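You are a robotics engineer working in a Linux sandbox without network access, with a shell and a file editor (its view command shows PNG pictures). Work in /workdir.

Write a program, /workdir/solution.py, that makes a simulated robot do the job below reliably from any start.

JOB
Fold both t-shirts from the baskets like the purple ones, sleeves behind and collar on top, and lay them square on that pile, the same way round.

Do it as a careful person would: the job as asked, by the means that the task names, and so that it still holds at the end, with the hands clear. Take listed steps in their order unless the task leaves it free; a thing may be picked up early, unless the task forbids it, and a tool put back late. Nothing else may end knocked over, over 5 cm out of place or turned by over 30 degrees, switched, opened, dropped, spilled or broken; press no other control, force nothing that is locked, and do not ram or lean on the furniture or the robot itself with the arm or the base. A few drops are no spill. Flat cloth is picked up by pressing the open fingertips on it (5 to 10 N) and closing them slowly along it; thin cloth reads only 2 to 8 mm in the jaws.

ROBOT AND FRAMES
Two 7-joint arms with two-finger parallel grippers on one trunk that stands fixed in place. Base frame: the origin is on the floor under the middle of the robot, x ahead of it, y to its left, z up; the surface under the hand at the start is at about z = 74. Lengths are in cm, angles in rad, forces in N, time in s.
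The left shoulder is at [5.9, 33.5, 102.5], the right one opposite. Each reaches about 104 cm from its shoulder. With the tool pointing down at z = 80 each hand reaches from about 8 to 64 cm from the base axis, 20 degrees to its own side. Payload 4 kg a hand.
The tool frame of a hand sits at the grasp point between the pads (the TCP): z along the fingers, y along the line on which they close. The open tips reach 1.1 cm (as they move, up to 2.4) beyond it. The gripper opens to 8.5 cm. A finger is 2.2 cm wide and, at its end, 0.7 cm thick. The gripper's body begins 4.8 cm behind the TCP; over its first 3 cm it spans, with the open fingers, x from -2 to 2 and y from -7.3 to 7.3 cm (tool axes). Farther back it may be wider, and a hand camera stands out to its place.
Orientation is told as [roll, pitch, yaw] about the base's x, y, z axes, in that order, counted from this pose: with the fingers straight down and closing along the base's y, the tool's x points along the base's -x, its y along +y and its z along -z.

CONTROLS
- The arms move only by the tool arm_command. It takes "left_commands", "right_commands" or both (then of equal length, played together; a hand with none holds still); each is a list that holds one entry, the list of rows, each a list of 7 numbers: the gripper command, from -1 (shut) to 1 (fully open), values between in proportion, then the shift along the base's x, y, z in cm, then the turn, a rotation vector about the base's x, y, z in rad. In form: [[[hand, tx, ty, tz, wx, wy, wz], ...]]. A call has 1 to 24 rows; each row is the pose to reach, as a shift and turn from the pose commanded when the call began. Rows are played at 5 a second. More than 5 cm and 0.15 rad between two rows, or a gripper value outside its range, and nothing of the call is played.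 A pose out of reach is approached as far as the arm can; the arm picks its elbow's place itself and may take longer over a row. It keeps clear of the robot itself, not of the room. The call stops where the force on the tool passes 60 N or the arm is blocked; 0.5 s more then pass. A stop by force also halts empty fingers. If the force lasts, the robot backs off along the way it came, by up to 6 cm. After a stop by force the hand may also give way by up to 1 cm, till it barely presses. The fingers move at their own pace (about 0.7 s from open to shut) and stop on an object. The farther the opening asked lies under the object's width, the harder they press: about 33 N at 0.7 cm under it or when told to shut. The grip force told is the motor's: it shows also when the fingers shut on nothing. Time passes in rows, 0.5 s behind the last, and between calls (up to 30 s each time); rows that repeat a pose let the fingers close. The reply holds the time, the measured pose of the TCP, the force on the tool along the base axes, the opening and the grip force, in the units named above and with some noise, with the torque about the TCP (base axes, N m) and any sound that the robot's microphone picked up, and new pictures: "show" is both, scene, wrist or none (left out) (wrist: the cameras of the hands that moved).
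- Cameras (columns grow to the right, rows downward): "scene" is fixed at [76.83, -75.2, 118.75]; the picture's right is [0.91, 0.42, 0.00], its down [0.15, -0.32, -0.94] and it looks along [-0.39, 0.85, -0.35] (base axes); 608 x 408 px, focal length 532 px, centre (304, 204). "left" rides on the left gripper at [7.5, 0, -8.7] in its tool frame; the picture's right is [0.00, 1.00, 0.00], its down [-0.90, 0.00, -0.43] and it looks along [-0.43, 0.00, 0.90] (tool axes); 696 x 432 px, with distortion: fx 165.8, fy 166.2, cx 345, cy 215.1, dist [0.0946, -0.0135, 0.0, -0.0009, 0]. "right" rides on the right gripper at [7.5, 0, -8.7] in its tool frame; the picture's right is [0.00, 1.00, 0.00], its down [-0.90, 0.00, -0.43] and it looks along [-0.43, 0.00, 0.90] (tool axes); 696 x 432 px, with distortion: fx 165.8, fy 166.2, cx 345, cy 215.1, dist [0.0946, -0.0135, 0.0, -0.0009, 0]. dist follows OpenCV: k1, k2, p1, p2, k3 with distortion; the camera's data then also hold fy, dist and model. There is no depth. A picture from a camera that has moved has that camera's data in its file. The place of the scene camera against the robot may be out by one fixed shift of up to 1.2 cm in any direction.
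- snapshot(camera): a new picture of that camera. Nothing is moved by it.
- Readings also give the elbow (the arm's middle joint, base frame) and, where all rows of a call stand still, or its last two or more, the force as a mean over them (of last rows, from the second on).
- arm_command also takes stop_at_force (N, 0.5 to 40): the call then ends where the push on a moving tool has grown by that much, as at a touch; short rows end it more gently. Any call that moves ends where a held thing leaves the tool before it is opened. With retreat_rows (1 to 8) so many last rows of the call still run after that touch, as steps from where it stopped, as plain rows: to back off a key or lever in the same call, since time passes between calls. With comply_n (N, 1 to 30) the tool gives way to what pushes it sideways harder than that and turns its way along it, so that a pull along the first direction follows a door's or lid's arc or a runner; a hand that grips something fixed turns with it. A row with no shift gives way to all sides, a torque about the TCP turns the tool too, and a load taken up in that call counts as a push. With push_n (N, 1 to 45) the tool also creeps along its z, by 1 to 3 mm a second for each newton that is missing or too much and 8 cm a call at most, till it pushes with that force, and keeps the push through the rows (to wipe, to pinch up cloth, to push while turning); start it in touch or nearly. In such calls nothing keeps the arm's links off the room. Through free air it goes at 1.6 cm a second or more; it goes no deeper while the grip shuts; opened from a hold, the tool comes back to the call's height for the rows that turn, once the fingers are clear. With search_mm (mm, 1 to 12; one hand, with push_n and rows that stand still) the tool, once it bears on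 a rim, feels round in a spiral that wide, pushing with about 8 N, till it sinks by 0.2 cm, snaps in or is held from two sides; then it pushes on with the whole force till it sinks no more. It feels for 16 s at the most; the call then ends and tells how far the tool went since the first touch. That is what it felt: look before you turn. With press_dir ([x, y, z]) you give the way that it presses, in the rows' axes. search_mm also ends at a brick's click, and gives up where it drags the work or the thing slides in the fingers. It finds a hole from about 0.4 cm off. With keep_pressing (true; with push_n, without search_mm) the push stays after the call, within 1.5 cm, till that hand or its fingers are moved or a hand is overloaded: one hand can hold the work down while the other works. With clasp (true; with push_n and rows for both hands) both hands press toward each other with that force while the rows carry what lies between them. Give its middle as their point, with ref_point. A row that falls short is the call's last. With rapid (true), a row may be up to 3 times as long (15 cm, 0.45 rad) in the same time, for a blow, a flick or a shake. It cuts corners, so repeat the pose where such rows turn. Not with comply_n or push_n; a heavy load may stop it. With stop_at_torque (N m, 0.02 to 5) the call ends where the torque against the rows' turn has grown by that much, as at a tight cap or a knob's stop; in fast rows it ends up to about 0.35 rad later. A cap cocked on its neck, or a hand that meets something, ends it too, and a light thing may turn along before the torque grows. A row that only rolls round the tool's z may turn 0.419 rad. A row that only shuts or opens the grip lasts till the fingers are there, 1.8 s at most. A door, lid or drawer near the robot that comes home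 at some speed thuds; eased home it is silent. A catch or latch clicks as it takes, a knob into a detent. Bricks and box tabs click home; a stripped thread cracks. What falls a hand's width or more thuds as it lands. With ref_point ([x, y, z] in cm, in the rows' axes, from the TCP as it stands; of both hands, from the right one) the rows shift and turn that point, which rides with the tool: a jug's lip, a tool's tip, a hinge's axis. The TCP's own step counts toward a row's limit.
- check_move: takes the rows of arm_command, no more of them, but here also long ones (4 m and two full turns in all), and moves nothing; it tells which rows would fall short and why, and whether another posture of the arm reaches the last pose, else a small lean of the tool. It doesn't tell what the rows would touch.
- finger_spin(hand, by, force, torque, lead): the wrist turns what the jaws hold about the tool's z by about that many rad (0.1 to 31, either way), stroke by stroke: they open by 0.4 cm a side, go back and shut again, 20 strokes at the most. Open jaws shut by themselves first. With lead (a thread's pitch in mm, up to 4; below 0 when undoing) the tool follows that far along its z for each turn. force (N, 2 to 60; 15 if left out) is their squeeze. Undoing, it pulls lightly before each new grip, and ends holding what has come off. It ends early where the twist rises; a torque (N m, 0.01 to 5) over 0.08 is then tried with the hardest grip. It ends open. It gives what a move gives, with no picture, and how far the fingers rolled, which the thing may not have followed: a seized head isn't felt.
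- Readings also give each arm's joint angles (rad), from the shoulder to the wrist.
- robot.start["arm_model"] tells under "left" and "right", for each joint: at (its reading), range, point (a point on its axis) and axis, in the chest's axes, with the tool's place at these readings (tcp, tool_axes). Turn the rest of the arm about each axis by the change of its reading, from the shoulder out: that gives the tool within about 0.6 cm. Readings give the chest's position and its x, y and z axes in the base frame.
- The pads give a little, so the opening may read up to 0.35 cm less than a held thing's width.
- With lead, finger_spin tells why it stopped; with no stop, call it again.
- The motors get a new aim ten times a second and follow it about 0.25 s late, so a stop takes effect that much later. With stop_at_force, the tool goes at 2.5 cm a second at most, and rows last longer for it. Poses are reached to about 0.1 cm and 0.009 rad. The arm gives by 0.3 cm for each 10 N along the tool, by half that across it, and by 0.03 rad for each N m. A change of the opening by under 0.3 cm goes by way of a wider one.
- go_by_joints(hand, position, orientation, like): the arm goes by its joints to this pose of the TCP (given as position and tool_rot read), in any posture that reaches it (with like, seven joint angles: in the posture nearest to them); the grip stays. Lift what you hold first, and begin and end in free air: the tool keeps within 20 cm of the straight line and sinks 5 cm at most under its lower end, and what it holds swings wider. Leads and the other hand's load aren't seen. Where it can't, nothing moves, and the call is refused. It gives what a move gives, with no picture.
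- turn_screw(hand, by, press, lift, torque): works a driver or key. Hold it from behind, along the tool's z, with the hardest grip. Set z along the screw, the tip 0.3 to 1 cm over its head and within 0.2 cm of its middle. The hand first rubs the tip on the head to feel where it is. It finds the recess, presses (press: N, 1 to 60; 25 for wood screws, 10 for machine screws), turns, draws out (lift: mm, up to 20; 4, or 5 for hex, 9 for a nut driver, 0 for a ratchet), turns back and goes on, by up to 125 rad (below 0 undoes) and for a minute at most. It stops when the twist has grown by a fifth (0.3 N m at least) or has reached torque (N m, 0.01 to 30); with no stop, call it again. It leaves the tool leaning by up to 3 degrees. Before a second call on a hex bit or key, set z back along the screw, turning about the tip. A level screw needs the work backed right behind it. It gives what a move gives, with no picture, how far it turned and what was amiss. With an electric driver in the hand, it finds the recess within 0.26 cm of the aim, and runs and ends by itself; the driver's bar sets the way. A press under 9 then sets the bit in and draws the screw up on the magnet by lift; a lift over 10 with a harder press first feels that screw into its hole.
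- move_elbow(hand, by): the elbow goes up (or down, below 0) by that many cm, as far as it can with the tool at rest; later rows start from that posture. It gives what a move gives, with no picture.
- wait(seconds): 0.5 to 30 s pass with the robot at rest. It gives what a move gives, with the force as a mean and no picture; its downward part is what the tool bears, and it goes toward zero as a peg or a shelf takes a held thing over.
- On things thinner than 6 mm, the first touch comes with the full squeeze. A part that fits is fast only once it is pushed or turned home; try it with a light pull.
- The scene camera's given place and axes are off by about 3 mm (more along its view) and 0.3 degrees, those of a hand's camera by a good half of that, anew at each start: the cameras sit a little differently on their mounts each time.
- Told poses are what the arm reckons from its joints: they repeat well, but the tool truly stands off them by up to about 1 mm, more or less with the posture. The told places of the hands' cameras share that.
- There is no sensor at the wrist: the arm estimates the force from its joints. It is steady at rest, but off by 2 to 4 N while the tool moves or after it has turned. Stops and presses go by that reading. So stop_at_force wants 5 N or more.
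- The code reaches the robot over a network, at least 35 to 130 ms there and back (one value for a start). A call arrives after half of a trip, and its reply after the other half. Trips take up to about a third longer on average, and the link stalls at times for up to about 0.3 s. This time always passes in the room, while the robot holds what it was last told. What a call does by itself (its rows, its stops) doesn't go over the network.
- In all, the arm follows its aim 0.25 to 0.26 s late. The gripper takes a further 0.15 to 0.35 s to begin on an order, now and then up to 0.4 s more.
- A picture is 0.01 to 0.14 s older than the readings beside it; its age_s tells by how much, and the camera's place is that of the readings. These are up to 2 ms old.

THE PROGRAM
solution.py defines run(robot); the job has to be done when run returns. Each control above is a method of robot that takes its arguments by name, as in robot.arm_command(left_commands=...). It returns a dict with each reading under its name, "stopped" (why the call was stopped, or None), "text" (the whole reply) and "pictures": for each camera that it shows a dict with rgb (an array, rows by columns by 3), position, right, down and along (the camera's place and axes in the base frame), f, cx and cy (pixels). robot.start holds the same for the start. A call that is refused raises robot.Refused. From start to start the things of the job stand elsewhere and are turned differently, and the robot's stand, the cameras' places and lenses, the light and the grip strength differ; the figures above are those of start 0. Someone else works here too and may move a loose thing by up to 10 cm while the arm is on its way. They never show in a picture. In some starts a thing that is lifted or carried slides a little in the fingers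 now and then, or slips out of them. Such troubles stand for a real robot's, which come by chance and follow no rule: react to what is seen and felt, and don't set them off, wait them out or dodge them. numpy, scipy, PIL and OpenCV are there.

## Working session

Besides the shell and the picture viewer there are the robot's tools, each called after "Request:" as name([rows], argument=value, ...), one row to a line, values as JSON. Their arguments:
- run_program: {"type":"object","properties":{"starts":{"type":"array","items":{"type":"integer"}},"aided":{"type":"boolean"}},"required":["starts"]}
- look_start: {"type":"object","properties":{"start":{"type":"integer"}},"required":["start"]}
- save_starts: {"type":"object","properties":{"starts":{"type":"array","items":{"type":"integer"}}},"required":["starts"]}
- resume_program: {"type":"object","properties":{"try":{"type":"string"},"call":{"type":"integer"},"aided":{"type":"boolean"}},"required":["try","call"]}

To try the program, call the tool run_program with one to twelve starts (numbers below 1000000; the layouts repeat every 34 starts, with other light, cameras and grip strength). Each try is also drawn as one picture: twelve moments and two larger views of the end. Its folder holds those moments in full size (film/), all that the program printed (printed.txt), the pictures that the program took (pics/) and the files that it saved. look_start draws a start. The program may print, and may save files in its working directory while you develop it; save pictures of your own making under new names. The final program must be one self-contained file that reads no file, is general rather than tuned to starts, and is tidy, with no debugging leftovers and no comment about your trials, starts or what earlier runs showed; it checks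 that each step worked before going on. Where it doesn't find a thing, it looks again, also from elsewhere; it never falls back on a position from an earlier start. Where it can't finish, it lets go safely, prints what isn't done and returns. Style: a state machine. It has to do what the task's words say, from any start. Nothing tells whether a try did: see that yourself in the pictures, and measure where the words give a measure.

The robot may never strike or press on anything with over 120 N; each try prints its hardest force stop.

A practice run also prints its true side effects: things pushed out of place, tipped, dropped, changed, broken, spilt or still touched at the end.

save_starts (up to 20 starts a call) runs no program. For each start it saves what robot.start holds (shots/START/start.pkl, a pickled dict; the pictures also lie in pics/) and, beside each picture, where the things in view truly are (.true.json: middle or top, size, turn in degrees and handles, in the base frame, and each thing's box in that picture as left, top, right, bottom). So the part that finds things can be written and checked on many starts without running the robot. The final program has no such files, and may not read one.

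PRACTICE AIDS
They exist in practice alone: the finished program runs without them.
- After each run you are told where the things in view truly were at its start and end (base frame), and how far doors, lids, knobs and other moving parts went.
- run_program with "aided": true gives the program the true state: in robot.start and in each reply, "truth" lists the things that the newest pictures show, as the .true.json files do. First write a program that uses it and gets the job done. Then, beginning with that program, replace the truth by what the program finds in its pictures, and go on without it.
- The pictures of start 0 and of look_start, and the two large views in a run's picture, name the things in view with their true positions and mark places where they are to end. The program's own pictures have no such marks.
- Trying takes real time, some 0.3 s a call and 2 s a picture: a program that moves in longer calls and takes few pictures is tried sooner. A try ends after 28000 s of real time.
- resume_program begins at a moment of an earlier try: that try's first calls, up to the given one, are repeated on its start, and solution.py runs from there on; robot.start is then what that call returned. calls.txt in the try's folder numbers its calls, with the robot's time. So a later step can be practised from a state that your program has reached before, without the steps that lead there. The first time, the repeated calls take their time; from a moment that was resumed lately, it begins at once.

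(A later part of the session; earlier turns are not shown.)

```bash
cd /workdir; cat src/p0_head.py src/p1_vision.py
```

```text
"""Folds the two t-shirts from the baskets and lays them on the purple pile.

Each shirt is drawn out of its basket, spread face down between the baskets with its collar toward
the robot, folded in from both sides and once across, and turned over onto the pile with both hands.
The right-hand basket is slid aside for room, and the pile is slid within reach of both hands; both
are put back. Lengths are in cm and angles in degrees, in the robot's base frame.
"""
from dataclasses import dataclass, replace
from itertools import permutations

import cv2
import numpy as np
from scipy.spatial.transform import Rotation

HANDS = ("left", "right")
SIDE = {"left": 1.0, "right": -1.0}
OTHER = {"left": "right", "right": "left"}

TABLE, TABLE_DEPTH = 74.0, 70.0
BASKET_SIZE, BASKET_TOP = (23.5, 28.0), 78.0
PILE_SIZE, PILE_TOP = (22.9, 18.9), 78.2
SHIRT_WIDTH, SHIRT_LENGTH, FOLDED_HEIGHT = 31.5, 43.0, 3.0


class Trouble(Exception):
    """A step did not go as it should have."""


# ---------------------------------------------------------------- plane geometry

def vec(*values):
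    return np.array(values, float)


def length(v):
    return np.linalg.norm(v, axis=-1)


def unit(v):
    return v / np.maximum(length(v), 1e-9)[..., None]


def heading(v):
    return np.degrees(np.arctan2(v[..., 1], v[..., 0]))


def towards(angle):
    return np.stack([np.cos(np.radians(angle)), np.sin(np.radians(angle))], -1)


def wrap(angle, period=360.0):
    return (angle + period / 2) % period - period / 2


def rotated(points, angle):
    return points[..., :1] * towards(angle) + points[..., 1:2] * towards(angle + 90)


def combinations(*axes):
    return np.stack(np.meshgrid(*axes, indexing="ij"), -1).reshape(-1, len(axes)).astype(float)


@dataclass(frozen=True)
class Box:
    """An upright block on the table. Its own first axis points along angle."""
    centre: np.ndarray
    angle: float = 0.0
    size: tuple = (0.0, 0.0)
    top: float = TABLE

    def local(self, points):
        return rotated(points[..., :2] - self.centre, -self.angle)

    def point(self, along, across):
        return self.centre + rotated(vec(along, across), self.angle)

    def corners(self):
        return self.centre + rotated(combinations((-0.5, 0.5), (-0.5, 0.5)) * self.size, self.angle)

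    def distance(self, points):
        """How far points of the plane or of space lie outside the block; below zero inside it."""
        beyond = np.abs(self.local(points)) - np.divide(self.size, 2)
        beyond = np.concatenate([beyond, points[..., 2:] - self.top], -1)
        return length(np.maximum(beyond, 0)) + np.minimum(beyond.max(-1), 0)

    def walls(self):
        (long, wide), thickness = self.size, 0.6
        ends = [(self.point(side * (long - thickness) / 2, 0), (thickness, wide)) for side in (-1, 1)]
        flanks = [(self.point(0, side * (wide - thickness) / 2), (long, thickness)) for side in (-1, 1)]
        return [replace(self, centre=centre, size=size) for centre, size in ends + flanks]


# ---------------------------------------------------------------- pictures

GRIPPER_IN_PICTURE = np.array([(20, 432), (145, 295), (195, 282), (228, 268), (262, 226), (298, 226),
                               (298, 270), (276, 312), (414, 312), (392, 270), (392, 226), (428, 226),
                               (462, 268), (495, 282), (545, 295), (670, 432)])


def project(picture, points):
    """Where points of space show in a hand camera's picture; far outside it if they do not."""
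    rays = points - np.asarray(picture["position"])
    depth = np.maximum(rays @ np.asarray(picture["along"]), 1e-3)
    x, y = rays @ np.asarray(picture["right"]) / depth, rays @ np.asarray(picture["down"]) / depth
    k1, k2, p1, p2, k3 = picture["dist"]
    r2 = x * x + y * y
    gain = 1 + k1 * r2 + k2 * r2 ** 2 + k3 * r2 ** 3
    u = picture["f"] * (x * gain + 2 * p1 * x * y + p2 * (r2 + 2 * x * x)) + picture["cx"]
    v = picture["fy"] * (y * gain + 2 * p2 * x * y + p1 * (r2 + 2 * y * y)) + picture["cy"]
    return [np.where(r2 < 4.5, pixel, -99).astype(np.float32) for pixel in (u, v)]


def brightness(rgb):
    return np.maximum(rgb.max(-1), 25.0)


def warmth(rgb):
    return (rgb[..., 0] - rgb[..., 2]) / brightness(rgb)


def hue(rgb):
    """From 0 for red to 1 for yellow."""
    return (rgb[..., 1] - rgb[..., 2]) / np.maximum(rgb[..., 0] - rgb[..., 2], 5.0)


def is_purple(rgb):
    red, green, blue = np.moveaxis(rgb, -1, 0) / brightness(rgb)
    return (red - green > 0.03) & (blue - green > 0.12)


def is_table(rgb):
    red, green, blue = np.moveaxis(rgb, -1, 0) / brightness(rgb)
    glaring = (rgb.min(-1) > 205) & (green - red > -0.015) & (red - blue < 0.12)
    return (green - red > 0.01) & (blue - red > 0.02) | glaring


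class TopView:
    """Hand camera pictures redrawn as from straight above, true to scale at one height."""

    def __init__(self, pictures, z, centre, span, cell=0.25):
        self.cell, self.origin, self.z = cell, centre - np.divide(span, 2), z
        steps = [np.arange(0, extent, cell) for extent in np.broadcast_to(span, 2)]
        self.points = self.origin + np.stack(np.meshgrid(*steps, indexing="ij"), -1)
        self.eyes = np.array([picture["position"] for picture in pictures])
        layers, seen = [], []
        for picture in pictures:
            u, v = project(picture, np.dstack([self.points, np.full(self.points.shape[:2], z)]))
            clear = cv2.fillPoly(np.ones(picture["rgb"].shape[:2], np.uint8), [GRIPPER_IN_PICTURE], 0)
            smooth = cv2.GaussianBlur(np.asarray(picture["rgb"], np.float32), (0, 0), 0.7)
            layers.append(cv2.remap(smooth, u, v, cv2.INTER_LINEAR, borderMode=cv2.BORDER_REPLICATE))
            seen.append(cv2.remap(clear, u, v, cv2.INTER_NEAREST) > 0)
        self.rgb, self.seen = np.array(layers), np.array(seen)

    def at(self, image, points):
        cells = np.rint((points - self.origin) / self.cell).astype(int)
        return image[np.clip(cells[..., 0], 0, image.shape[0] - 1), np.clip(cells[..., 1], 0, image.shape[1] - 1)]

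    def agreed(self, masks):
        """The cells that are marked in every picture that sees them."""
        return (masks | ~self.seen).all(0) & self.seen.any(0)

    def covered_by(self, box, margin):
        """For each picture, the cells that a box stands on or hides."""
        shadows = []
        for eye in self.eyes:
            at_top = eye[:2] + (self.points - eye[:2]) * (eye[2] - box.top) / (eye[2] - self.z)
            shadows.append(np.minimum(box.distance(self.points), box.distance(at_top)) < margin)
        return np.array(shadows)

    def disc(self, diameter):
        return cv2.getStructuringElement(cv2.MORPH_ELLIPSE, (int(diameter / self.cell) | 1,) * 2)

    def blobs(self, mask, least_area):
        """The connected parts of a mask with their holes filled, largest first."""
        mask = cv2.morphologyEx(mask.astype(np.uint8), cv2.MORPH_OPEN, self.disc(0.8))
        contours = cv2.findContours(mask, cv2.RETR_EXTERNAL, cv2.CHAIN_APPROX_NONE)[0]
        large = [contour for contour in contours if cv2.contourArea(contour) * self.cell ** 2 > least_area]
        return [Blob(self, contour) for contour in sorted(large, key=cv2.contourArea, reverse=True)]


class Blob:
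    """A patch of a top view."""

    def __init__(self, view, contour):
        self.view = view
        self.mask = cv2.drawContours(np.zeros(view.points.shape[:2], np.uint8), [contour], 0, 1, -1) > 0
        self.outline = view.origin + contour[:, 0, ::-1] * view.cell
        self.points = view.points[self.mask]
        self.centre, self.area = self.points.mean(0), len(self.points) * view.cell ** 2

    def tips(self):
        """The corners and lobes of the outline."""
        disc = self.view.disc(7).astype(np.float32)
        share = self.view.at(cv2.filter2D(self.mask.astype(np.float32), -1, disc / disc.sum()), self.outline)
        tips = []
        for index in np.argsort(share)[:np.count_nonzero(share < 0.43)]:
            if all(length(self.outline[index] - tip) > 4.5 for tip in tips):
                tips.append(self.outline[index])
        return np.array(tips or [self.outline[share.argmin()]])

    def outward(self, tip):
        return unit(tip - self.points[length(self.points - tip) < 6].mean(0))

    def extents(self, frame, axis, stations):
        """For stations along one axis of a frame: where the patch begins and ends along the other."""
        local = frame.local(self.points)
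        slabs = np.abs(local[:, axis] - np.reshape(stations, (-1, 1))) < 0.5
        ends = [pick(np.where(slabs, local[:, 1 - axis], void), 1) for pick, void in ((np.min, np.inf), (np.max, -np.inf))]
        return np.where(slabs.any(1), ends, 0.0)

    def centred(self, frame, stations):
        """The frame set on the patch's middle line, as it runs at these stations along it."""
        slope, offset = np.polyfit(stations, self.extents(frame, 0, stations).mean(0), 1)
        return replace(frame, centre=frame.point(0, offset), angle=frame.angle + np.degrees(np.arctan(slope)))

    def rectangle(self, angle):
        """The rectangle that the patch fills, turned about as given."""
        box, spread = Box(self.centre, angle), np.linspace(-0.36, 0.36, 13)
        for _ in range(2):
            extent = np.ptp(box.local(self.points), axis=0)
            box = self.centred(box, spread * extent[0])
            bounds = np.array([np.median(self.extents(box, axis, spread * extent[axis]), 1) for axis in (1, 0)])
            box = replace(box, centre=box.point(*bounds.mean(1)), size=tuple(np.ptp(bounds, axis=1)))
        return box

    def overhang(self, box):
        return box.distance(self.outline).max()

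    def colours(self):
        return self.view.rgb[self.view.seen & self.mask]

    def shows_print(self):
        inner = cv2.erode(self.mask.astype(np.uint8), self.view.disc(2.5)) > 0
        beads = self.view.seen & inner & (warmth(self.view.rgb) < -0.1)
        return beads.any(0).sum() * self.view.cell ** 2 > 3.0


def best_placement(score, centre, angle, reach, swing):
    """Searches, coarse to fine, for the place and angle near the given ones with the highest score."""
    best = vec(*centre, angle)
    for spans, steps in (((reach, reach, swing), (0.7, 0.7, 3.0)), ((0.8, 0.8, 3.0), (0.2, 0.2, 0.5))):
        options = best + combinations(*(np.arange(-span, span + step / 2, step) for span, step in zip(spans, steps)))
        scores = np.concatenate([score(part[:, None, :2], part[:, None, 2])
                                 for part in np.array_split(options, len(options) // 4000 + 1)])
        best = options[scores.argmax()]
    return best[:2], best[2], scores.max()


def rectangle_edge(size, count=12):
    """Points along the straight parts of a rectangle's sides, and the outward direction at each."""
    normals = np.repeat(towards(vec(0, 90, 180, 270)), count, 0)
    slide = np.tile(np.linspace(-0.8, 0.8, count), 4)[:, None] * rotated(normals, 90.0)
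    return (normals + slide) * np.divide(size, 2), normals


# ---------------------------------------------------------------- finding the things on the table

def whole_table(pictures, z):
    return TopView(pictures, z, vec(65, 15), (120, 200), 0.5)


def find_table_edge(pictures, axis, side, low, high):
    """Where the table top ends toward one side of an axis, sought between two corners."""
    view = whole_table(pictures, TABLE)
    seen, table, warm = view.seen, is_table(view.rgb), warmth(view.rgb)
    edge = ((view.points > low) & (view.points < high)).all(-1)
    for cells in (1, 3):
        inner, outer = (lambda image, way=way: np.roll(image, way * side * cells, 1 + axis) for way in (1, -1))
        edge = edge & inner(seen & table) & outer(seen) & (outer(warm) - inner(warm) > 0.1)
    votes = edge.any(0).sum(1 - axis)
    if votes.max() * view.cell < 10:
        return None
    return view.origin[axis] + view.cell * np.median(np.flatnonzero(votes > 0.8 * votes.max()))


def find_heaps(pictures):
    """The rough places of the shirts in their baskets, from left to right."""
    view = whole_table(pictures, BASKET_TOP)
    strong = ((warmth(view.rgb) > 0.45) & view.seen).any(0)
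    strong = cv2.morphologyEx(strong.astype(np.uint8), cv2.MORPH_OPEN, view.disc(2))
    strong = cv2.morphologyEx(strong, cv2.MORPH_CLOSE, view.disc(3))
    return sorted((blob.centre for blob in view.blobs(strong, 90)[:2]), key=lambda centre: -centre[1])


def find_basket(pictures, near, reach):
    """The basket around a place, found by its rim."""
    view = TopView(pictures, BASKET_TOP, near, 2 * reach + 42)
    edge, normals = rectangle_edge(np.subtract(BASKET_SIZE, 0.4))
    layers = np.log(view.rgb + 20)
    weights = view.seen * (length(view.eyes - vec(*near, BASKET_TOP)) ** -3.0)[:, None, None]
    weights /= weights.sum(0) + 1e-12
    directions = np.arange(0, 180, 15)
    contrast = np.zeros(view.points.shape[:2] + (len(directions),), np.float32)
    for index, direction in enumerate(directions):
        for layer, weight in zip(layers, weights):
            ahead, behind = (view.at(layer, view.points + way * 0.6 * towards(direction)) for way in (1, -1))
            contrast[..., index] += weight * np.minimum(length(layer - ahead) + length(layer - behind), 0.7)

    def score(centre, angle):
        cells = np.rint((centre + rotated(edge, angle) - view.origin) / view.cell).astype(int)
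        across = np.rint((heading(normals) + angle) / 15).astype(int)
        at_rim = lambda turn: contrast[cells[..., 0], cells[..., 1], (across + turn) % len(directions)]
        return (at_rim(0) - at_rim(len(directions) // 2)).mean(-1)

    centre, angle, fit = best_placement(score, near, 0.0, reach, 90)
    return Box(centre, wrap(angle, 180), BASKET_SIZE, BASKET_TOP) if fit > 0.17 else None


def find_purple(pictures):
    """The rough place of the purple pile."""
    view = whole_table(pictures, PILE_TOP)
    deep = view.rgb[..., 2] - view.rgb[..., 1] > 0.24 * brightness(view.rgb)
    blobs = view.blobs((is_purple(view.rgb) & deep & view.seen).any(0), 120)
    return blobs[0].centre if blobs else None


def find_pile(pictures, guess, reach, swing):
    """The pile near a guess, by its foot on the sides that face a camera and by its top on the others."""
    views = [TopView(pictures, z, guess.centre, 2 * reach + 36) for z in (TABLE + 1.0, guess.top - 1.0)]
    soft = lambda masks: [cv2.GaussianBlur(mask.astype(np.float32), (0, 0), 2.6) for mask in masks]
    solid = [soft((is_purple(view.rgb) | (warmth(view.rgb) > 0.36)) & view.seen) for view in views]
    table = [soft(is_table(view.rgb) & view.seen) for view in views]
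    weights = length(views[0].eyes - vec(*guess.centre, guess.top)) ** -3.0
    edge, normals = rectangle_edge(np.subtract(PILE_SIZE, (0.8, 0.7)))
    edge = edge * (1 + edge[:, :1] * vec(0, 0.003))

    def score(centre, angle):
        points, outward, total = centre + rotated(edge, angle), rotated(normals, angle), 0
        for index, eye in enumerate(views[0].eyes):
            foot, top = (view.at(solid[level][index], points - 0.7 * outward)
                         * view.at(table[level][index], points + 0.7 * outward) for level, view in enumerate(views))
            total = total + weights[index] * np.where(((eye[:2] - points) * outward).sum(-1) > 0, foot, top)
        return total.mean(-1) / weights.sum()

    centre, angle, fit = best_placement(score, guess.centre, guess.angle, reach, swing)
    return replace(guess, centre=centre, angle=angle) if fit > 0.17 else None



# ---------------------------------------------------------------- reading a shirt

def find_shirt(view, front, baskets):
    """The largest piece of warm-coloured cloth in a view, told from the baskets by their own colour."""
    warm = warmth(view.rgb)
    level = np.full(warm.shape, 0.15)
    for basket in baskets:
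        inside = view.seen & (basket.distance(view.points) < -1)
        for layer, cover in enumerate(view.covered_by(basket, 1.5)):
            own = np.percentile(warm[layer][inside[layer]], 25) if inside[layer].sum() > 800 else 0.3
            level[layer][cover] = max(own + 0.21, 0.15)
    cloth = view.agreed(warm > level) & (view.points[..., 0] > front + 0.5)
    blobs = view.blobs(cv2.morphologyEx(cloth.astype(np.uint8), cv2.MORPH_CLOSE, view.disc(1.0)), 120)
    return blobs[0] if blobs else None


def find_hem(shirt, front):
    """The hem, if it lies open: a box on its middle, as wide as it is, that points away from the collar."""
    best, least = None, 1.15
    down = np.arange(3, 16, 3)
    for left, right in permutations(shirt.tips(), 2):
        width = length(left - right)
        hem = Box((left + right) / 2, wrap(heading(left - right) - 90), (0.0, width))
        along = hem.local(shirt.outline)[:, 0]
        if not 25.5 < width < 35 or along.max() > 2.5 or along.min() > -22 or hem.centre[0] < front + 1.5:
            continue
        flank = width / 2 + (SHIRT_WIDTH - width) / 2 * down / down[-1]
        model = [hem.point(0, across) for across in np.linspace(-0.5, 0.5, 12) * width]
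        model += [hem.point(-depth, side * across) for depth, across in zip(down, flank) for side in (-1, 1)]
        misfit = length(np.array(model)[:, None] - shirt.outline).min(1).mean() + 0.08 * abs(width - 30.5)
        if misfit < least:
            best, least = hem, misfit
    return best


def flat_body(shirt, hem):
    """The rectangle of the shirt's body, from collar to hem, if the shirt lies flat."""
    stations = np.arange(-24.0, -2.0, 2.0)
    frame = shirt.centred(hem, stations)
    collar, bottom = shirt.extents(frame, 1, np.arange(-8.0, 8.1, 2.0))
    collar, bottom = collar.min(), np.median(bottom)
    sides = np.abs(shirt.extents(frame, 0, stations))
    shoulders = shirt.extents(frame, 0, [collar + 8, collar + 12]) * vec(-1, 1)[:, None]
    if abs(bottom - collar - SHIRT_LENGTH) > 2.2 or np.abs(sides - SHIRT_WIDTH / 2).max() > 1.8 or shoulders.min() < 13.5:
        return None
    return replace(frame, centre=frame.point((collar + bottom) / 2, 0), size=(bottom - collar, 2 * np.median(sides)))
```

```bash
cd /workdir; cat src/p2_arms.py
```

```text
# ---------------------------------------------------------------- hand poses
# A pose is a row of seven numbers: the place of the shut fingertips (3), the way and angle by which the
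# fingers point away from straight down (2), the yaw, and the opening. At yaw 0 the camera is on the
# side away from the robot and the jaws close along y.

PLACE, TILT, YAW, WIDTH = slice(0, 3), slice(3, 5), 5, 6
UPRIGHT = np.array([1, 1, 1, 0, 0, 1, 1])
OPEN, TIP_BEYOND_TCP, PAD_HALF_WIDTH = 8.5, 2.4, 1.1
UPPER_ARM, FOREARM, WRIST_TO_TIP = 42.1, 31.4, 33.4
DOWN, TOLD_ZERO = np.diag([1.0, -1.0, -1.0]), np.diag([-1.0, 1.0, -1.0])

# Balls that fill a hand: toward the camera, sideways, share of the opening added to that, behind the tip, radius.
FINGER_BALLS = np.array([(0, 0.3, 0.5, 0.9, 0.8), (0, 0.6, 0.5, 3.0, 1.1), (1.1, 0.8, 0.5, 4.8, 0.9),
                         (-1.1, 0.8, 0.5, 4.8, 0.9), (0, 2.5, 0.5, 5.2, 0.8), (0, 4.0, 0.35, 7.0, 0.8),
                         (0, 5.4, 0.12, 8.8, 0.9)])
BODY_BALLS = np.array([(0, 0, 0, 13.0, 3.8), (0, 0, 0, 19.0, 4.2), (0, 0, 0, 26.0, 4.7),
                       (0, 0, 0, WRIST_TO_TIP, 4.9), (7.5, 0, 0, 11.8, 2.4)])
HAND_BALLS = np.vstack([FINGER_BALLS, FINGER_BALLS * (1, -1, -1, 1, 1), BODY_BALLS])
BALL_RADII = np.concatenate([HAND_BALLS[:, 4], np.full(7, 4.9)])
BULKY = np.r_[6, 13:len(BALL_RADII)]


def pose(xy, z, yaw=0.0, width=0.0, tilt=(0.0, 0.0)):
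    return vec(xy[0], xy[1], z, tilt[0], tilt[1], yaw, width)


def changed(q, shift=(0.0, 0.0), rise=0.0, z=None, width=None, turn=0.0):
    q = q + vec(*shift, rise, 0, 0, turn, 0)
    q[..., TILT] = rotated(q[..., TILT], turn)
    q[..., 2] = q[..., 2] if z is None else z
    q[..., WIDTH] = q[..., WIDTH] if width is None else width
    return q


def swing(tilt):
    return Rotation.from_rotvec(np.stack([tilt[..., 1], -tilt[..., 0], 0 * tilt[..., 0]], -1), degrees=True)


def tool_axes(q):
    spin = Rotation.from_rotvec(q[..., YAW, None] * vec(0, 0, 1), degrees=True)
    return (swing(q[..., TILT]) * spin).as_matrix() @ DOWN


def oriented(q, axes):
    """The pose with these tool axes, its yaw kept within half a turn of what it was."""
    along = axes[:, 2]
    tilt = unit(along[:2]) * np.degrees(np.arctan2(length(along[:2]), -along[2]))
    yaw = heading(swing(tilt).inv().apply(axes[:, 0]))
    return pose(q, q[2], q[YAW] + wrap(yaw - q[YAW]), q[WIDTH], tilt)


def pitched(q, way, angle):
    """The pose swung about a level axis so that the fingers point further toward a direction."""
    return oriented(q, swing(way * angle).as_matrix() @ tool_axes(q))


def variations(q, tilts, turns, costs):
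    poses = np.tile(q, (len(tilts), 1))
    poses[:, TILT] += tilts
    poses[:, YAW] += turns
    return poses, costs


def free_options(q):
    """Ways to have the fingertips at a place in the air, and how far each strays from the wished pose."""
    angle, way, turn = combinations(np.r_[0:30:3, 30:110:5], np.arange(0, 360, 15), (0, -25, 25, -50, 50)).T
    return variations(q, angle[:, None] * towards(way), turn, angle + 1.2 * np.abs(turn))


def pinch_options(xy, z, yaw, width, lean=0.0, twist_cost=0.8):
    """Ways to stand on a place with the jaws level; lean is the wished tilt toward yaw."""
    twist, flip, extra, askew = combinations(np.arange(-90, 91, 10), (0, 180, -180), np.arange(-63, 64, 3), (0, -6, 6)).T
    tilts = extra[:, None] * towards(yaw + twist) + askew[:, None] * towards(yaw + twist + 90)
    costs = np.abs(extra - lean) + twist_cost * np.abs(twist) + 2.5 * np.abs(askew) + 0.06 * np.abs(yaw + flip)
    poses, costs = variations(pose(xy, z, yaw, width), tilts, twist + flip, costs)
    poses[:, 2] += PAD_HALF_WIDTH * np.sin(np.radians(length(tilts)))
    return poses, costs


class Arms:
    """Chooses poses that are within reach and clear of things, and moves the hands through them."""

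    def __init__(self, robot):
        self.robot, start = robot, robot.start
        chest = vec(*start["chest position"])
        self.shoulder = {hand: chest + start["arm_model"][hand]["point"][1] for hand in HANDS}
        self.trunk = [Box(chest[:2], 0.0, (6, 6), 300.0)] + [Box(at[:2], 0.0, (11, 11), at[2] + 6) for at in self.shoulder.values()]
        self.obstacles, self.at = [], {hand: pose((0, 0), 0, width=OPEN) for hand in HANDS}
        self.read(start)

    def bearing(self, hand, point):
        return heading(point[..., :2] - self.shoulder[hand][:2])

    def read(self, reply):
        """Takes the poses from a reply; the wrist's joints tell how far each hand is wound round."""
        self.reply = reply
        for hand in HANDS:
            axes = Rotation.from_euler("xyz", reply[hand + "_tool_rot"]).as_matrix() @ TOLD_ZERO
            tip = reply[hand + "_position"] + TIP_BEYOND_TCP * axes[:, 2]
            twist, bend, roll = reply[hand + "_joint angles"][4:]
            yaw = self.bearing(hand, tip) - SIDE[hand] * np.degrees(roll + twist * np.cos(bend))
            self.at[hand] = oriented(pose(tip, tip[2], yaw, self.at[hand][WIDTH]), axes)

    def holds(self, hand):
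        return self.at[hand][WIDTH] == 0 and self.reply[hand + "_gripper_width"] > 0.08

    def posture(self, hand, poses):
        """For each pose: the centres of the balls that fill the arm, elbow up, and how far it overstrains it."""
        axes, shoulder = tool_axes(poses), self.shoulder[hand]
        ahead, aside, share, behind = HAND_BALLS[:, :4].T
        local = np.stack(np.broadcast_arrays(ahead, aside + share * poses[:, WIDTH, None], -behind), -1)
        balls = poses[:, None, PLACE] + local @ axes.transpose(0, 2, 1)
        wrist = poses[:, PLACE] - WRIST_TO_TIP * axes[..., 2] - shoulder
        span, out = length(wrist), length(wrist[:, :2])
        cosine = (span ** 2 + UPPER_ARM ** 2 - FOREARM ** 2) / (2 * span * UPPER_ARM)
        slope = np.arctan2(wrist[:, 2], out) + np.arccos(np.clip(cosine, -1, 1))
        elbow = UPPER_ARM * np.column_stack([np.cos(slope)[:, None] * unit(wrist[:, :2]), np.sin(slope)])
        links = [elbow * part for part in (0.4, 0.6, 0.8, 1.0)] + [elbow + (wrist - elbow) * part for part in (0.25, 0.5, 0.75)]
        bend = np.arccos(np.clip((unit(wrist - elbow) * axes[..., 2]).sum(-1), -1, 1))
        roll = np.abs(poses[:, YAW] - self.bearing(hand, poses))
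        excess = [span - 71.6, 0.02 * (span - 66.0), 32.0 - span, 14.0 - out, 30 * (bend - 1.85), 0.2 * (roll - 150)]
        return np.concatenate([balls, shoulder + np.stack(links, 1)], 1), np.maximum(excess, 0).sum(0)

    def hindrance(self, hand, poses):
        balls, strain = self.posture(hand, poses)
        clearance = (balls[..., 2] - BALL_RADII - TABLE + 0.9).clip(max=1.0)
        for box in self.trunk + self.obstacles:
            near = box.distance(balls[0, 0, :2]) < 45
            clearance = np.minimum(clearance, box.distance(balls) - BALL_RADII) if near else clearance
        return balls, 50 * strain + (10 * (1.0 - clearance) + 30 * np.maximum(-clearance, 0)).sum(-1)

    @staticmethod
    def crowding(balls, others):
        gaps = length(balls[:, BULKY, None] - others[BULKY]) - BALL_RADII[BULKY, None] - BALL_RADII[BULKY]
        least = gaps.min((1, 2))
        return 6 * np.maximum(6.0 - least, 0) + 40 * np.maximum(3.0 - least, 0)

    def choose(self, options, others=None):
        """The best of each hand's (poses, costs), and what they cost together."""
        balls, costs, picked = {}, {}, {}
        for hand in HANDS:
            poses, wish = options.get(hand, ((others or self.at)[hand][None], 0.0))
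            balls[hand], hindrance = self.hindrance(hand, poses)
            costs[hand] = wish + hindrance * (hand in options)
            picked[hand] = costs[hand].argmin()
        for share in (0.3, 1.0, 1.0):
            for hand in options:
                worthy = np.argsort(costs[hand])[:1200]
                crowding = self.crowding(balls[hand][worthy], balls[OTHER[hand]][picked[OTHER[hand]]])
                picked[hand] = worthy[(costs[hand][worthy] + share * crowding).argmin()]
        total = sum(costs[hand][picked[hand]] for hand in HANDS)
        total += self.crowding(balls["left"][[picked["left"]]], balls["right"][picked["right"]])[0]
        return {hand: options[hand][0][picked[hand]] for hand in options}, total

    def eased(self, wishes):
        """Poses in the air, tilted and turned from the wished ones only as far as reach and room demand."""
        poses, cost = self.choose({hand: (q[None], 0.0) for hand, q in wishes.items()})
        return poses if cost < 3 else self.choose({hand: free_options(q) for hand, q in wishes.items()})[0]

    def row(self, hand, q):
        (old, new), axes = (self.at[hand], q), tool_axes(np.array([self.at[hand], q]))
        shift = new[PLACE] - old[PLACE] - TIP_BEYOND_TCP * (axes[1, :, 2] - axes[0, :, 2])
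        turn = Rotation.from_matrix(axes[1] @ axes[0].T).as_rotvec()
        return [float(value) for value in (np.clip(2 * q[WIDTH] / OPEN - 1, -1, 1), *shift, *turn)]

    def commands(self, stations):
        return {hand + "_commands": [[self.row(hand, station[hand]) for station in stations]] for hand in stations[0]}

    def rows_along(self, path, step, turn_step, least):
        """The stations of a path cut into rows; each comes with the number of stations passed by then."""
        rows, here = [], self.at
        for index, there in enumerate(path):
            count = least
            for hand in there:
                turns = Rotation.from_matrix(tool_axes(np.linspace(here[hand], there[hand], 7)))
                turn = 6 * (turns[1:] * turns[:-1].inv()).magnitude().max()
                count = max(count, int(np.ceil(max(length(there[hand][PLACE] - here[hand][PLACE]) / step, turn / turn_step))))
            for k in range(1, count + 1):
                rows.append(({hand: here[hand] + (q - here[hand]) * k / count for hand, q in there.items()}, index + (k == count)))
            here = there
        return rows

    def move(self, path, step=4.4, least_rows=1, **options):
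        """Moves through a list of stations, each a pose for the same hand or hands."""
        while path:
            stations, passed = zip(*self.rows_along(path, step, 0.14, least_rows)[:24])
            reply = self.robot.arm_command(**self.commands(stations), show="none", **options)
            self.at.update({hand: q.copy() for hand, q in stations[-1].items()})
            self.read(reply)
            if reply["stopped"]:
                raise Trouble(reply["stopped"])
            miss = max(length(self.at[hand][PLACE] - q[PLACE]) for hand, q in stations[-1].items())
            if miss > (6.0 if "push_n" in options else 1.5):
                raise Trouble("a hand fell short of its pose")
            path = path[passed[-1]:]

    def can_follow(self, path):
        stations = [station for station, _ in self.rows_along(path, 100.0, 1.5, 1)][:24]
        try:
            return "short" not in self.robot.check_move(**self.commands(stations))["text"]
        except self.robot.Refused:
            return True

    def plan(self, choices, route):
        """Of several sets of options, the best poses for which the robot can follow the route; and its paths."""
        ranked, first = [self.choose(options) for options in choices], None
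        for _ in range(6):
            index = int(np.argmin([cost for _, cost in ranked]))
            picked = ranked[index][0]
            paths = route(picked)
            first = first or (picked, paths)
            if self.can_follow(sum(paths, [])):
                return picked, paths
            choices[index] = {hand: (poses, costs + 80 * (length(poses[:, 3:6] - picked[hand][3:6]) < 16))
                              for hand, (poses, costs) in choices[index].items()}
            ranked[index] = self.choose(choices[index])
        return first

    def suited(self, hand, options, *moves):
        """Options, charged also for how they would fare after each of some moves (shift, turn)."""
        poses, costs = options
        worthy = np.argsort(costs + self.hindrance(hand, poses)[1])[:2500]
        poses, costs = poses[worthy], costs[worthy]
        return poses, costs + sum(self.hindrance(hand, changed(poses, shift, turn=turn))[1] for shift, turn in moves)

    def windable(self, hand, options, xy, turn):
        """Options, charged where the wrist could not go on to turn that far on the way to a place."""
        poses, costs = options
        return poses, costs + 5 * np.maximum(np.abs(poses[:, YAW] + turn - self.bearing(hand, xy)) - 125, 0)

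    def lifted(self, poses, height):
        return self.eased({hand: changed(q, z=max(q[2], height)) for hand, q in poses.items()})

    def through(self, start, wishes):
        """A path in the air from a station through wished ones, eased at every 14 cm or 40 degrees."""
        path = [start]
        for wish in wishes:
            here, there = path[-1], self.eased(wish)
            legs = max(np.ceil(max(length((q - here[hand])[PLACE]) / 14, length((q - here[hand])[3:6]) / 40)) for hand, q in there.items())
            path += [self.eased({hand: here[hand] + (q - here[hand]) * k / legs for hand, q in there.items()}) for k in range(1, int(legs))]
            path.append(there)
        return path[1:]

    def way_to(self, goals, height):
        """A path from where the hands are to their goals, by way of a safe height."""
        lifted = lambda poses: {hand: changed(poses[hand], z=max(poses[hand][2], height)) for hand in goals}
        low = lambda poses: min(poses[hand][2] for hand in goals) < height - 1
        return self.through(self.at, [lifted(self.at)] * int(low(self.at)) + [lifted(goals)]) + [goals] * int(low(goals))

    def pictures(self, hands=HANDS):
        return [self.robot.snapshot(camera=hand)["pictures"][hand] for hand in hands]
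```

```bash
cd /workdir; sed -n 1,300p src/p3_job.py
```

```text
# ---------------------------------------------------------------- the job

CONE_HEADING, CONE_LENGTH = 142.0, 48.0
FOLDED_WIDTH, FOLDED_LENGTH = 18.7, 22.7
PINCH_WIDTH, PINCH_INSET = 3.0, 1.2
PRESS = {"push_n": 7, "press_dir": [0, 0, -1]}


class Job:
    """The states of the job. Each does one step, checks it and returns the next state."""

    def __init__(self, robot):
        self.robot, self.arms = robot, Arms(robot)
        self.front = self.wall = self.near = self.middle = None
        self.pile = self.pile_home = self.basket_home = self.package = self.top_hue = None
        self.baskets, self.waiting = {}, list(HANDS)
        self.shirt = self.hem = self.body = None
        self.ends, self.lays, self.hem_lays, self.face_up = [], 0, 0, False
        self.fallback, self.pile_fetched = self.survey, False

    # ------------------------------------------------------------ looking

    def note_obstacles(self):
        wall = Box(vec(60, self.wall + 48), 0.0, (300, 100), 300.0)
        rims = [part for basket in self.baskets.values() for part in basket.walls()]
        self.arms.obstacles = [box for box in [wall, self.pile, self.package] + rims if box]

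    def safe_height(self):
        return (self.pile.top if self.pile else PILE_TOP) + 7

    def go_to(self, wishes):
        self.arms.move(self.arms.way_to(self.arms.eased(wishes), self.safe_height()))

    def park(self, hand):
        """A pose in which a hand is out of the other's way."""
        y = min(max(self.middle + 42, 45), self.wall - 14) if hand == "left" else min(self.middle - 42, -45)
        return pose((35, y), 106, 0, OPEN, (10, 0))

    def look_from(self, places, z=106.0):
        wishes = {hand: pose((max(xy[0], 32), xy[1]), z, 0, OPEN, (22, 0)) for hand, xy in places.items()}
        self.go_to({hand: wishes[hand] if hand in wishes else self.park(hand) for hand in HANDS})
        return self.arms.pictures(places)

    def look_over(self, centre, z=106.0):
        """Pictures from above a place, by both hands if both reach there, else by the nearer one."""
        places = {hand: vec(centre[0] - 8, min(centre[1] + 11 * SIDE[hand], self.wall - 13)) for hand in HANDS}
        spans = {hand: length(places[hand] - self.arms.shoulder[hand][:2]) for hand in HANDS}
        if max(spans.values()) > 90 or places["left"][1] - places["right"][1] < 21:
            places = {min(HANDS, key=spans.get): vec(centre[0] - 8, min(centre[1], self.wall - 13))}
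        return self.look_from(places, z)

    def shirt_in(self, pictures, centre, span, z=TABLE + 0.6):
        """The shirt that is being folded, as far as it shows in these pictures."""
        view = TopView(pictures, z, centre, span)
        for side in self.waiting[1:]:
            view.seen &= ~view.covered_by(self.baskets[side], 0.5)
        if self.top_hue is not None:
            view.rgb[view.covered_by(self.pile, 5.0) & (np.abs(hue(view.rgb) - self.top_hue) < 0.17)] = 0
        return find_shirt(view, self.front, self.baskets.values())

    def see_shirt(self, expected=None):
        """Looks for the shirt where it is expected, then all over the table."""
        work = vec(self.near + 17, self.middle)
        places = [work if expected is None else expected, work, self.baskets[self.waiting[0]].centre, self.pile.centre]
        for place in places:
            shirt = self.shirt_in(self.look_over(place), place + vec(8, 0), (90, 120))
            if shirt and length(shirt.centre - place) > 19:
                shirt = self.shirt_in(self.look_over(shirt.centre), shirt.centre, 80)
            if shirt:
                return shirt
        raise Trouble("the shirt was not found")

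    def see_basket(self, side):
        known = self.baskets[side]
        for ahead, inward in ((-8, 4), (-16, 14), (2, 14)):
            pictures = self.look_from({side: known.centre + vec(ahead, -SIDE[side] * inward)})
            found = find_basket(pictures, known.centre, 12)
            if found:
                self.baskets[side] = found
                self.note_obstacles()
                return pictures
        raise Trouble("a basket was not found")

    def see_pile(self):
        for offset in ((-4, -4), (-14, -14), (0, -20)):
            pictures = self.look_over(self.pile.centre + offset, self.pile.top + 27)
            if self.read_pile(pictures, 12, 30):
                return pictures
        raise Trouble("the pile was not found")

    def read_pile(self, pictures, reach, swing):
        found = find_pile(pictures, self.pile, reach, swing)
        self.pile = found or self.pile
        self.note_obstacles()
        return found is not None

    # ------------------------------------------------------------ getting ready

    def survey(self):
        """Finds the table, the wall, the pile and both baskets."""
        first = [self.robot.start["pictures"][hand] for hand in HANDS]
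        heaps = find_heaps(first)
        x = min(heap[0] for heap in heaps) - 7 if heaps else self.arms.at["left"][0]
        y = max([heap[1] for heap in heaps] + [self.arms.at["left"][1]]) - 12
        for ahead, apart in ((0, 48), (-10, 40), (10, 55), (20, 40)):
            pictures = self.look_from({"left": (x + ahead, y), "right": (x + ahead, y - apart)}, 110.0)
            if self.read_table(first, pictures):
                self.note_obstacles()
                return self.make_room
        raise Trouble("the pile and the two baskets were not all found")

    def read_table(self, earlier, pictures):
        purple, heaps = find_purple(pictures), find_heaps(pictures)
        if purple is None or len(heaps) < 2:
            return False
        baskets = [find_basket(pictures, heap, 8) for heap in heaps]
        pile = find_pile(pictures, Box(purple, 0.0, PILE_SIZE, PILE_TOP), 8, 45)
        front = find_table_edge(earlier + pictures, 0, -1, (0, -80), (min(heap[0] for heap in heaps) - 8, 110))
        wall = find_table_edge(pictures, 1, 1, (0, purple[1] + 9), (130, purple[1] + 45))
        if any(thing is None for thing in (pile, front, wall, *baskets)):
            return False
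        self.pile, self.front, self.wall, self.baskets = pile, front, wall, dict(zip(HANDS, baskets))
        self.near = np.clip(30, front + 2, front + 6)
        self.middle = baskets[0].corners()[:, 1].min() - 24
        return True

    def make_room(self):
        """Slides the right-hand basket aside, so that a shirt can lie between the two."""
        self.fallback = self.make_room
        if self.basket_home is None:
            self.see_basket("right")
            self.basket_home = self.baskets["right"]
        aside = min(self.basket_home.centre[1], self.middle - 24 - BASKET_SIZE[1] / 2)
        self.slide_basket(replace(self.basket_home, centre=vec(self.front + 15, aside), angle=0.0))
        return self.next_shirt

    def slide_basket(self, goal):
        """Takes the right-hand basket by its inner wall and slides it to a place."""
        arms, hand = self.arms, "right"
        for _ in range(4):
            basket = self.baskets[hand]
            turn = wrap(goal.angle - basket.angle, 180)
            if length(goal.centre - basket.centre) < 1.8 and abs(turn) < 6:
                return
            grip, end = (box.point(0, BASKET_SIZE[1] / 2 - 0.2) for box in (basket, goal))
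            arms.obstacles = [box for box in arms.obstacles if basket.distance(box.centre) > 0]
            options = pinch_options(grip, BASKET_TOP - 2.4, basket.angle, 3.6, twist_cost=1000)
            q = arms.choose({hand: arms.suited(hand, options, (end - grip, turn))})[0][hand]
            arms.move(arms.way_to({hand: changed(q, rise=3.5)}, self.safe_height()))
            arms.move([{hand: q}], stop_at_force=12)
            arms.move([{hand: changed(q, width=0)}])
            if arms.holds(hand):
                q = changed(q, end - grip, turn=turn)
                arms.move([{hand: changed(q, width=0)}], step=2.5)
                self.baskets[hand] = goal
            arms.move([{hand: q}])
            self.see_basket(hand)
        raise Trouble("the basket would not go to its place")

    # ------------------------------------------------------------ handling cloth

    def carry(self, choices, route, step=4.4, careful=False):
        """Pinches the cloth by the best of several sets of options, and takes it along a route."""
        arms = self.arms

        def whole_route(grips):
            above = {hand: changed(q, rise=6.0 if careful else 1.0) for hand, q in grips.items()}
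            return [arms.way_to(above, self.safe_height()), route({hand: changed(q, width=0) for hand, q in grips.items()})]

        grips, (approach, path) = arms.plan(choices, whole_route)
        arms.move(approach)
        if careful:
            arms.move([{hand: changed(q, rise=1.0) for hand, q in grips.items()}], stop_at_force=12)
        arms.move([{hand: arms.at[hand] for hand in grips}], least_rows=3, **PRESS)
        arms.move([{hand: changed(arms.at[hand], width=0) for hand in grips}], **PRESS)
        if not all(arms.holds(hand) for hand in grips):
            self.let_go(grips)
            raise Trouble("the fingers shut on nothing")
        arms.move(path, step)
        if not all(arms.holds(hand) for hand in grips):
            raise Trouble("the cloth slipped out")
        return list(grips)

    def let_go(self, hands, back=(0.0, 0.0)):
        opened = {hand: changed(self.arms.at[hand], width=3.5) for hand in hands}
        clear = {hand: changed(q, back, rise=1.5) for hand, q in opened.items()}
        self.arms.move([opened] * 3 + [clear, self.arms.eased({hand: changed(q, rise=6) for hand, q in clear.items()})])

    def tip_options(self, tip, inset=PINCH_INSET):
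        """Ways to pinch a tip of the shirt, closing across the way it points."""
        outward = self.shirt.outward(tip)
        xy = np.maximum(tip - inset * outward, (self.front + 2, -np.inf))
        in_basket = any(basket.distance(xy) < 0 for basket in self.baskets.values())
        level = self.pile.top if self.pile.distance(xy) < 0 else TABLE + 0.5 * in_basket
        return pinch_options(xy, level, wrap(heading(outward), 180), PINCH_WIDTH, twist_cost=0.5)

    # ------------------------------------------------------------ spreading a shirt

    def next_shirt(self):
        if not self.waiting:
            return self.tidy_up
        self.fallback, self.ends, self.lays, self.hem_lays = self.inspect, [], 0, 0
        side = self.waiting[0]
        self.shirt = self.shirt_in(self.see_basket(side), self.baskets[side].centre, 50, TABLE + 1.5)
        return self.lay_by_one_end if self.shirt else self.inspect

    def inspect(self):
        """Looks at how the shirt lies and picks the step that brings it nearer to lying flat and face down."""
        self.lays += 1
        if self.lays > 30:
            return self.give_up
        self.shirt = self.see_shirt()
        self.hem = find_hem(self.shirt, self.front)
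        if self.hem:
            self.body, self.face_up = flat_body(self.shirt, self.hem), self.face_up or self.shirt.shows_print()
            wished = vec(self.near + SHIRT_LENGTH / 2, self.middle)
            if self.body and not self.face_up and abs(self.body.angle) < 9 and length(self.body.centre - wished) < 5:
                return self.fold_sides
            if self.hem_lays < 3:
                return self.lay_by_hem
        self.hem_lays, self.face_up = 0, False
        return self.lay_by_two_ends if self.ends else self.lay_by_one_end

    def cone_route(self, hand, q, turn):
        """Lifts the shirt by one point till it hangs, and draws it out across the table."""
        end = vec(max(self.front + 7, 34), self.middle + 13)
        top = end - CONE_LENGTH * towards(CONE_HEADING)
        at = lambda xy, z, share=1.0: {hand: pose(xy, z, q[YAW] + turn * share)}
        lifted = np.maximum(q[:2], (38, -np.inf))
        wishes = [{hand: changed(q, z=max(q[2], 98))}, at(lifted, 128, 0.2), at((lifted + top) / 2, 128, 0.7), at(top, 124), at(end, TABLE + 2)]
        return self.arms.through({hand: q}, wishes)

    def lay_by_one_end(self):
        arms, shirt = self.arms, self.shirt
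        tips = shirt.tips()
        tip = tips[(length(tips - shirt.centre) - 8 * (tips[:, 0] < self.front + 2)).argmax()]
        hand = min(HANDS, key=lambda hand: length(tip - arms.shoulder[hand][:2]))
        turn = wrap(CONE_HEADING - heading(shirt.outward(tip)))
        turns = lambda yaw: turn + 360 * np.round((arms.bearing(hand, vec(self.near + 20, self.middle)) - yaw - turn) / 360)
        poses, costs = self.tip_options(tip, 1.6)
        options = arms.windable(hand, (poses, costs), vec(self.near + 20, self.middle), turns(poses[:, YAW]))
        self.go_to({OTHER[hand]: self.park(OTHER[hand])})
        self.carry([{hand: options}], lambda grips: self.cone_route(hand, grips[hand], turns(grips[hand][YAW])), careful=True)
        return self.drop_ends([hand], [2])

    def drop_ends(self, hands, credits):
        """Lets go and notes where; a credit tells how often that end of the shirt may yet be taken again."""
        self.ends = [(self.arms.at[hand][:2], credit) for hand, credit in zip(hands, credits)]
        self.let_go(hands)
        return self.inspect

    def next_ends(self):
        """The end of the shirt that is taken again, its credit, and the end that hung lowest."""
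        tips = self.shirt.tips()
        if len(self.ends) == 1:
            (kept, credit), way = self.ends[0], towards(CONE_HEADING)
            spans = length(tips - kept)
            base = tips[spans > spans.max() - 7]
            lowest = base[(base @ rotated(way, 90.0)).argmax()]
        else:
            (first, _), (second, _) = self.ends
            lowest = tips[np.abs((tips - first) @ rotated(unit(second - first), 90.0)).argmax()]
            kept, credit = max(self.ends, key=lambda end: length(end[0] - lowest) + 30 * (end[1] > 0))
        around = self.shirt.outline[length(self.shirt.outline - kept) < 6]
        if len(around) == 0:
            raise Trouble("the shirt does not lie where it was let go")
        return around[(around @ unit(kept - self.shirt.centre)).argmax()], credit, lowest

    def pair_route(self, grips, turn, stations):
        """Takes two held points along stations (middle, height, distance apart), their line turning at first."""
        left, right = (grips[hand][:2] for hand in HANDS)
        lifted = {hand: changed(q, rise=12) for hand, q in grips.items()}
        first, z, apart = stations[0]
        halfway = ((left + right) / 4 + first / 2, (z + TABLE + 12) / 2, min(apart, length(left - right)))
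        wishes = [lifted]
        for share, (centre, z, apart) in [(0.5, halfway)] + [(1.0, station) for station in stations]:
            half = apart / 2 * towards(heading(left - right) + share * turn)
            wishes.append({hand: changed(q, centre + SIDE[hand] * half - q[:2], z=z, turn=share * turn) for hand, q in grips.items()})
        return wishes

    def lay_by_two_ends(self):
        """Hangs the shirt between an end that was held before and the end that then hung lowest."""
        kept, credit, lowest = self.next_ends()
        points = dict(zip(HANDS, sorted((kept, lowest), key=lambda point: -point[1])))
        apart, turn = length(kept - lowest) - 1.0, wrap(90 - heading(points["left"] - points["right"]))
        self.ends = []
        if apart < 18:
            return self.lay_by_one_end
        at = lambda ahead, z, most=99: (vec(self.near + ahead, self.middle), z, min(apart, most))
        stations = [at(28, 114), at(37, 110), at(20, 93), at(5, 80, 41)]

        def route(grips):
            wishes = self.pair_route(grips, turn, stations)
            return self.arms.through(grips, wishes[:1] + [{hand: q * UPRIGHT for hand, q in wish.items()} for wish in wishes[1:]])

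        ends = {hand: vec(self.near + 20, self.middle + 20 * SIDE[hand]) for hand in HANDS}
        self.carry([{hand: self.arms.windable(hand, self.tip_options(points[hand]), ends[hand], turn) for hand in HANDS}], route)
        return self.drop_ends(HANDS, [credit - 1 if points[hand] is kept else 2 for hand in HANDS])
```

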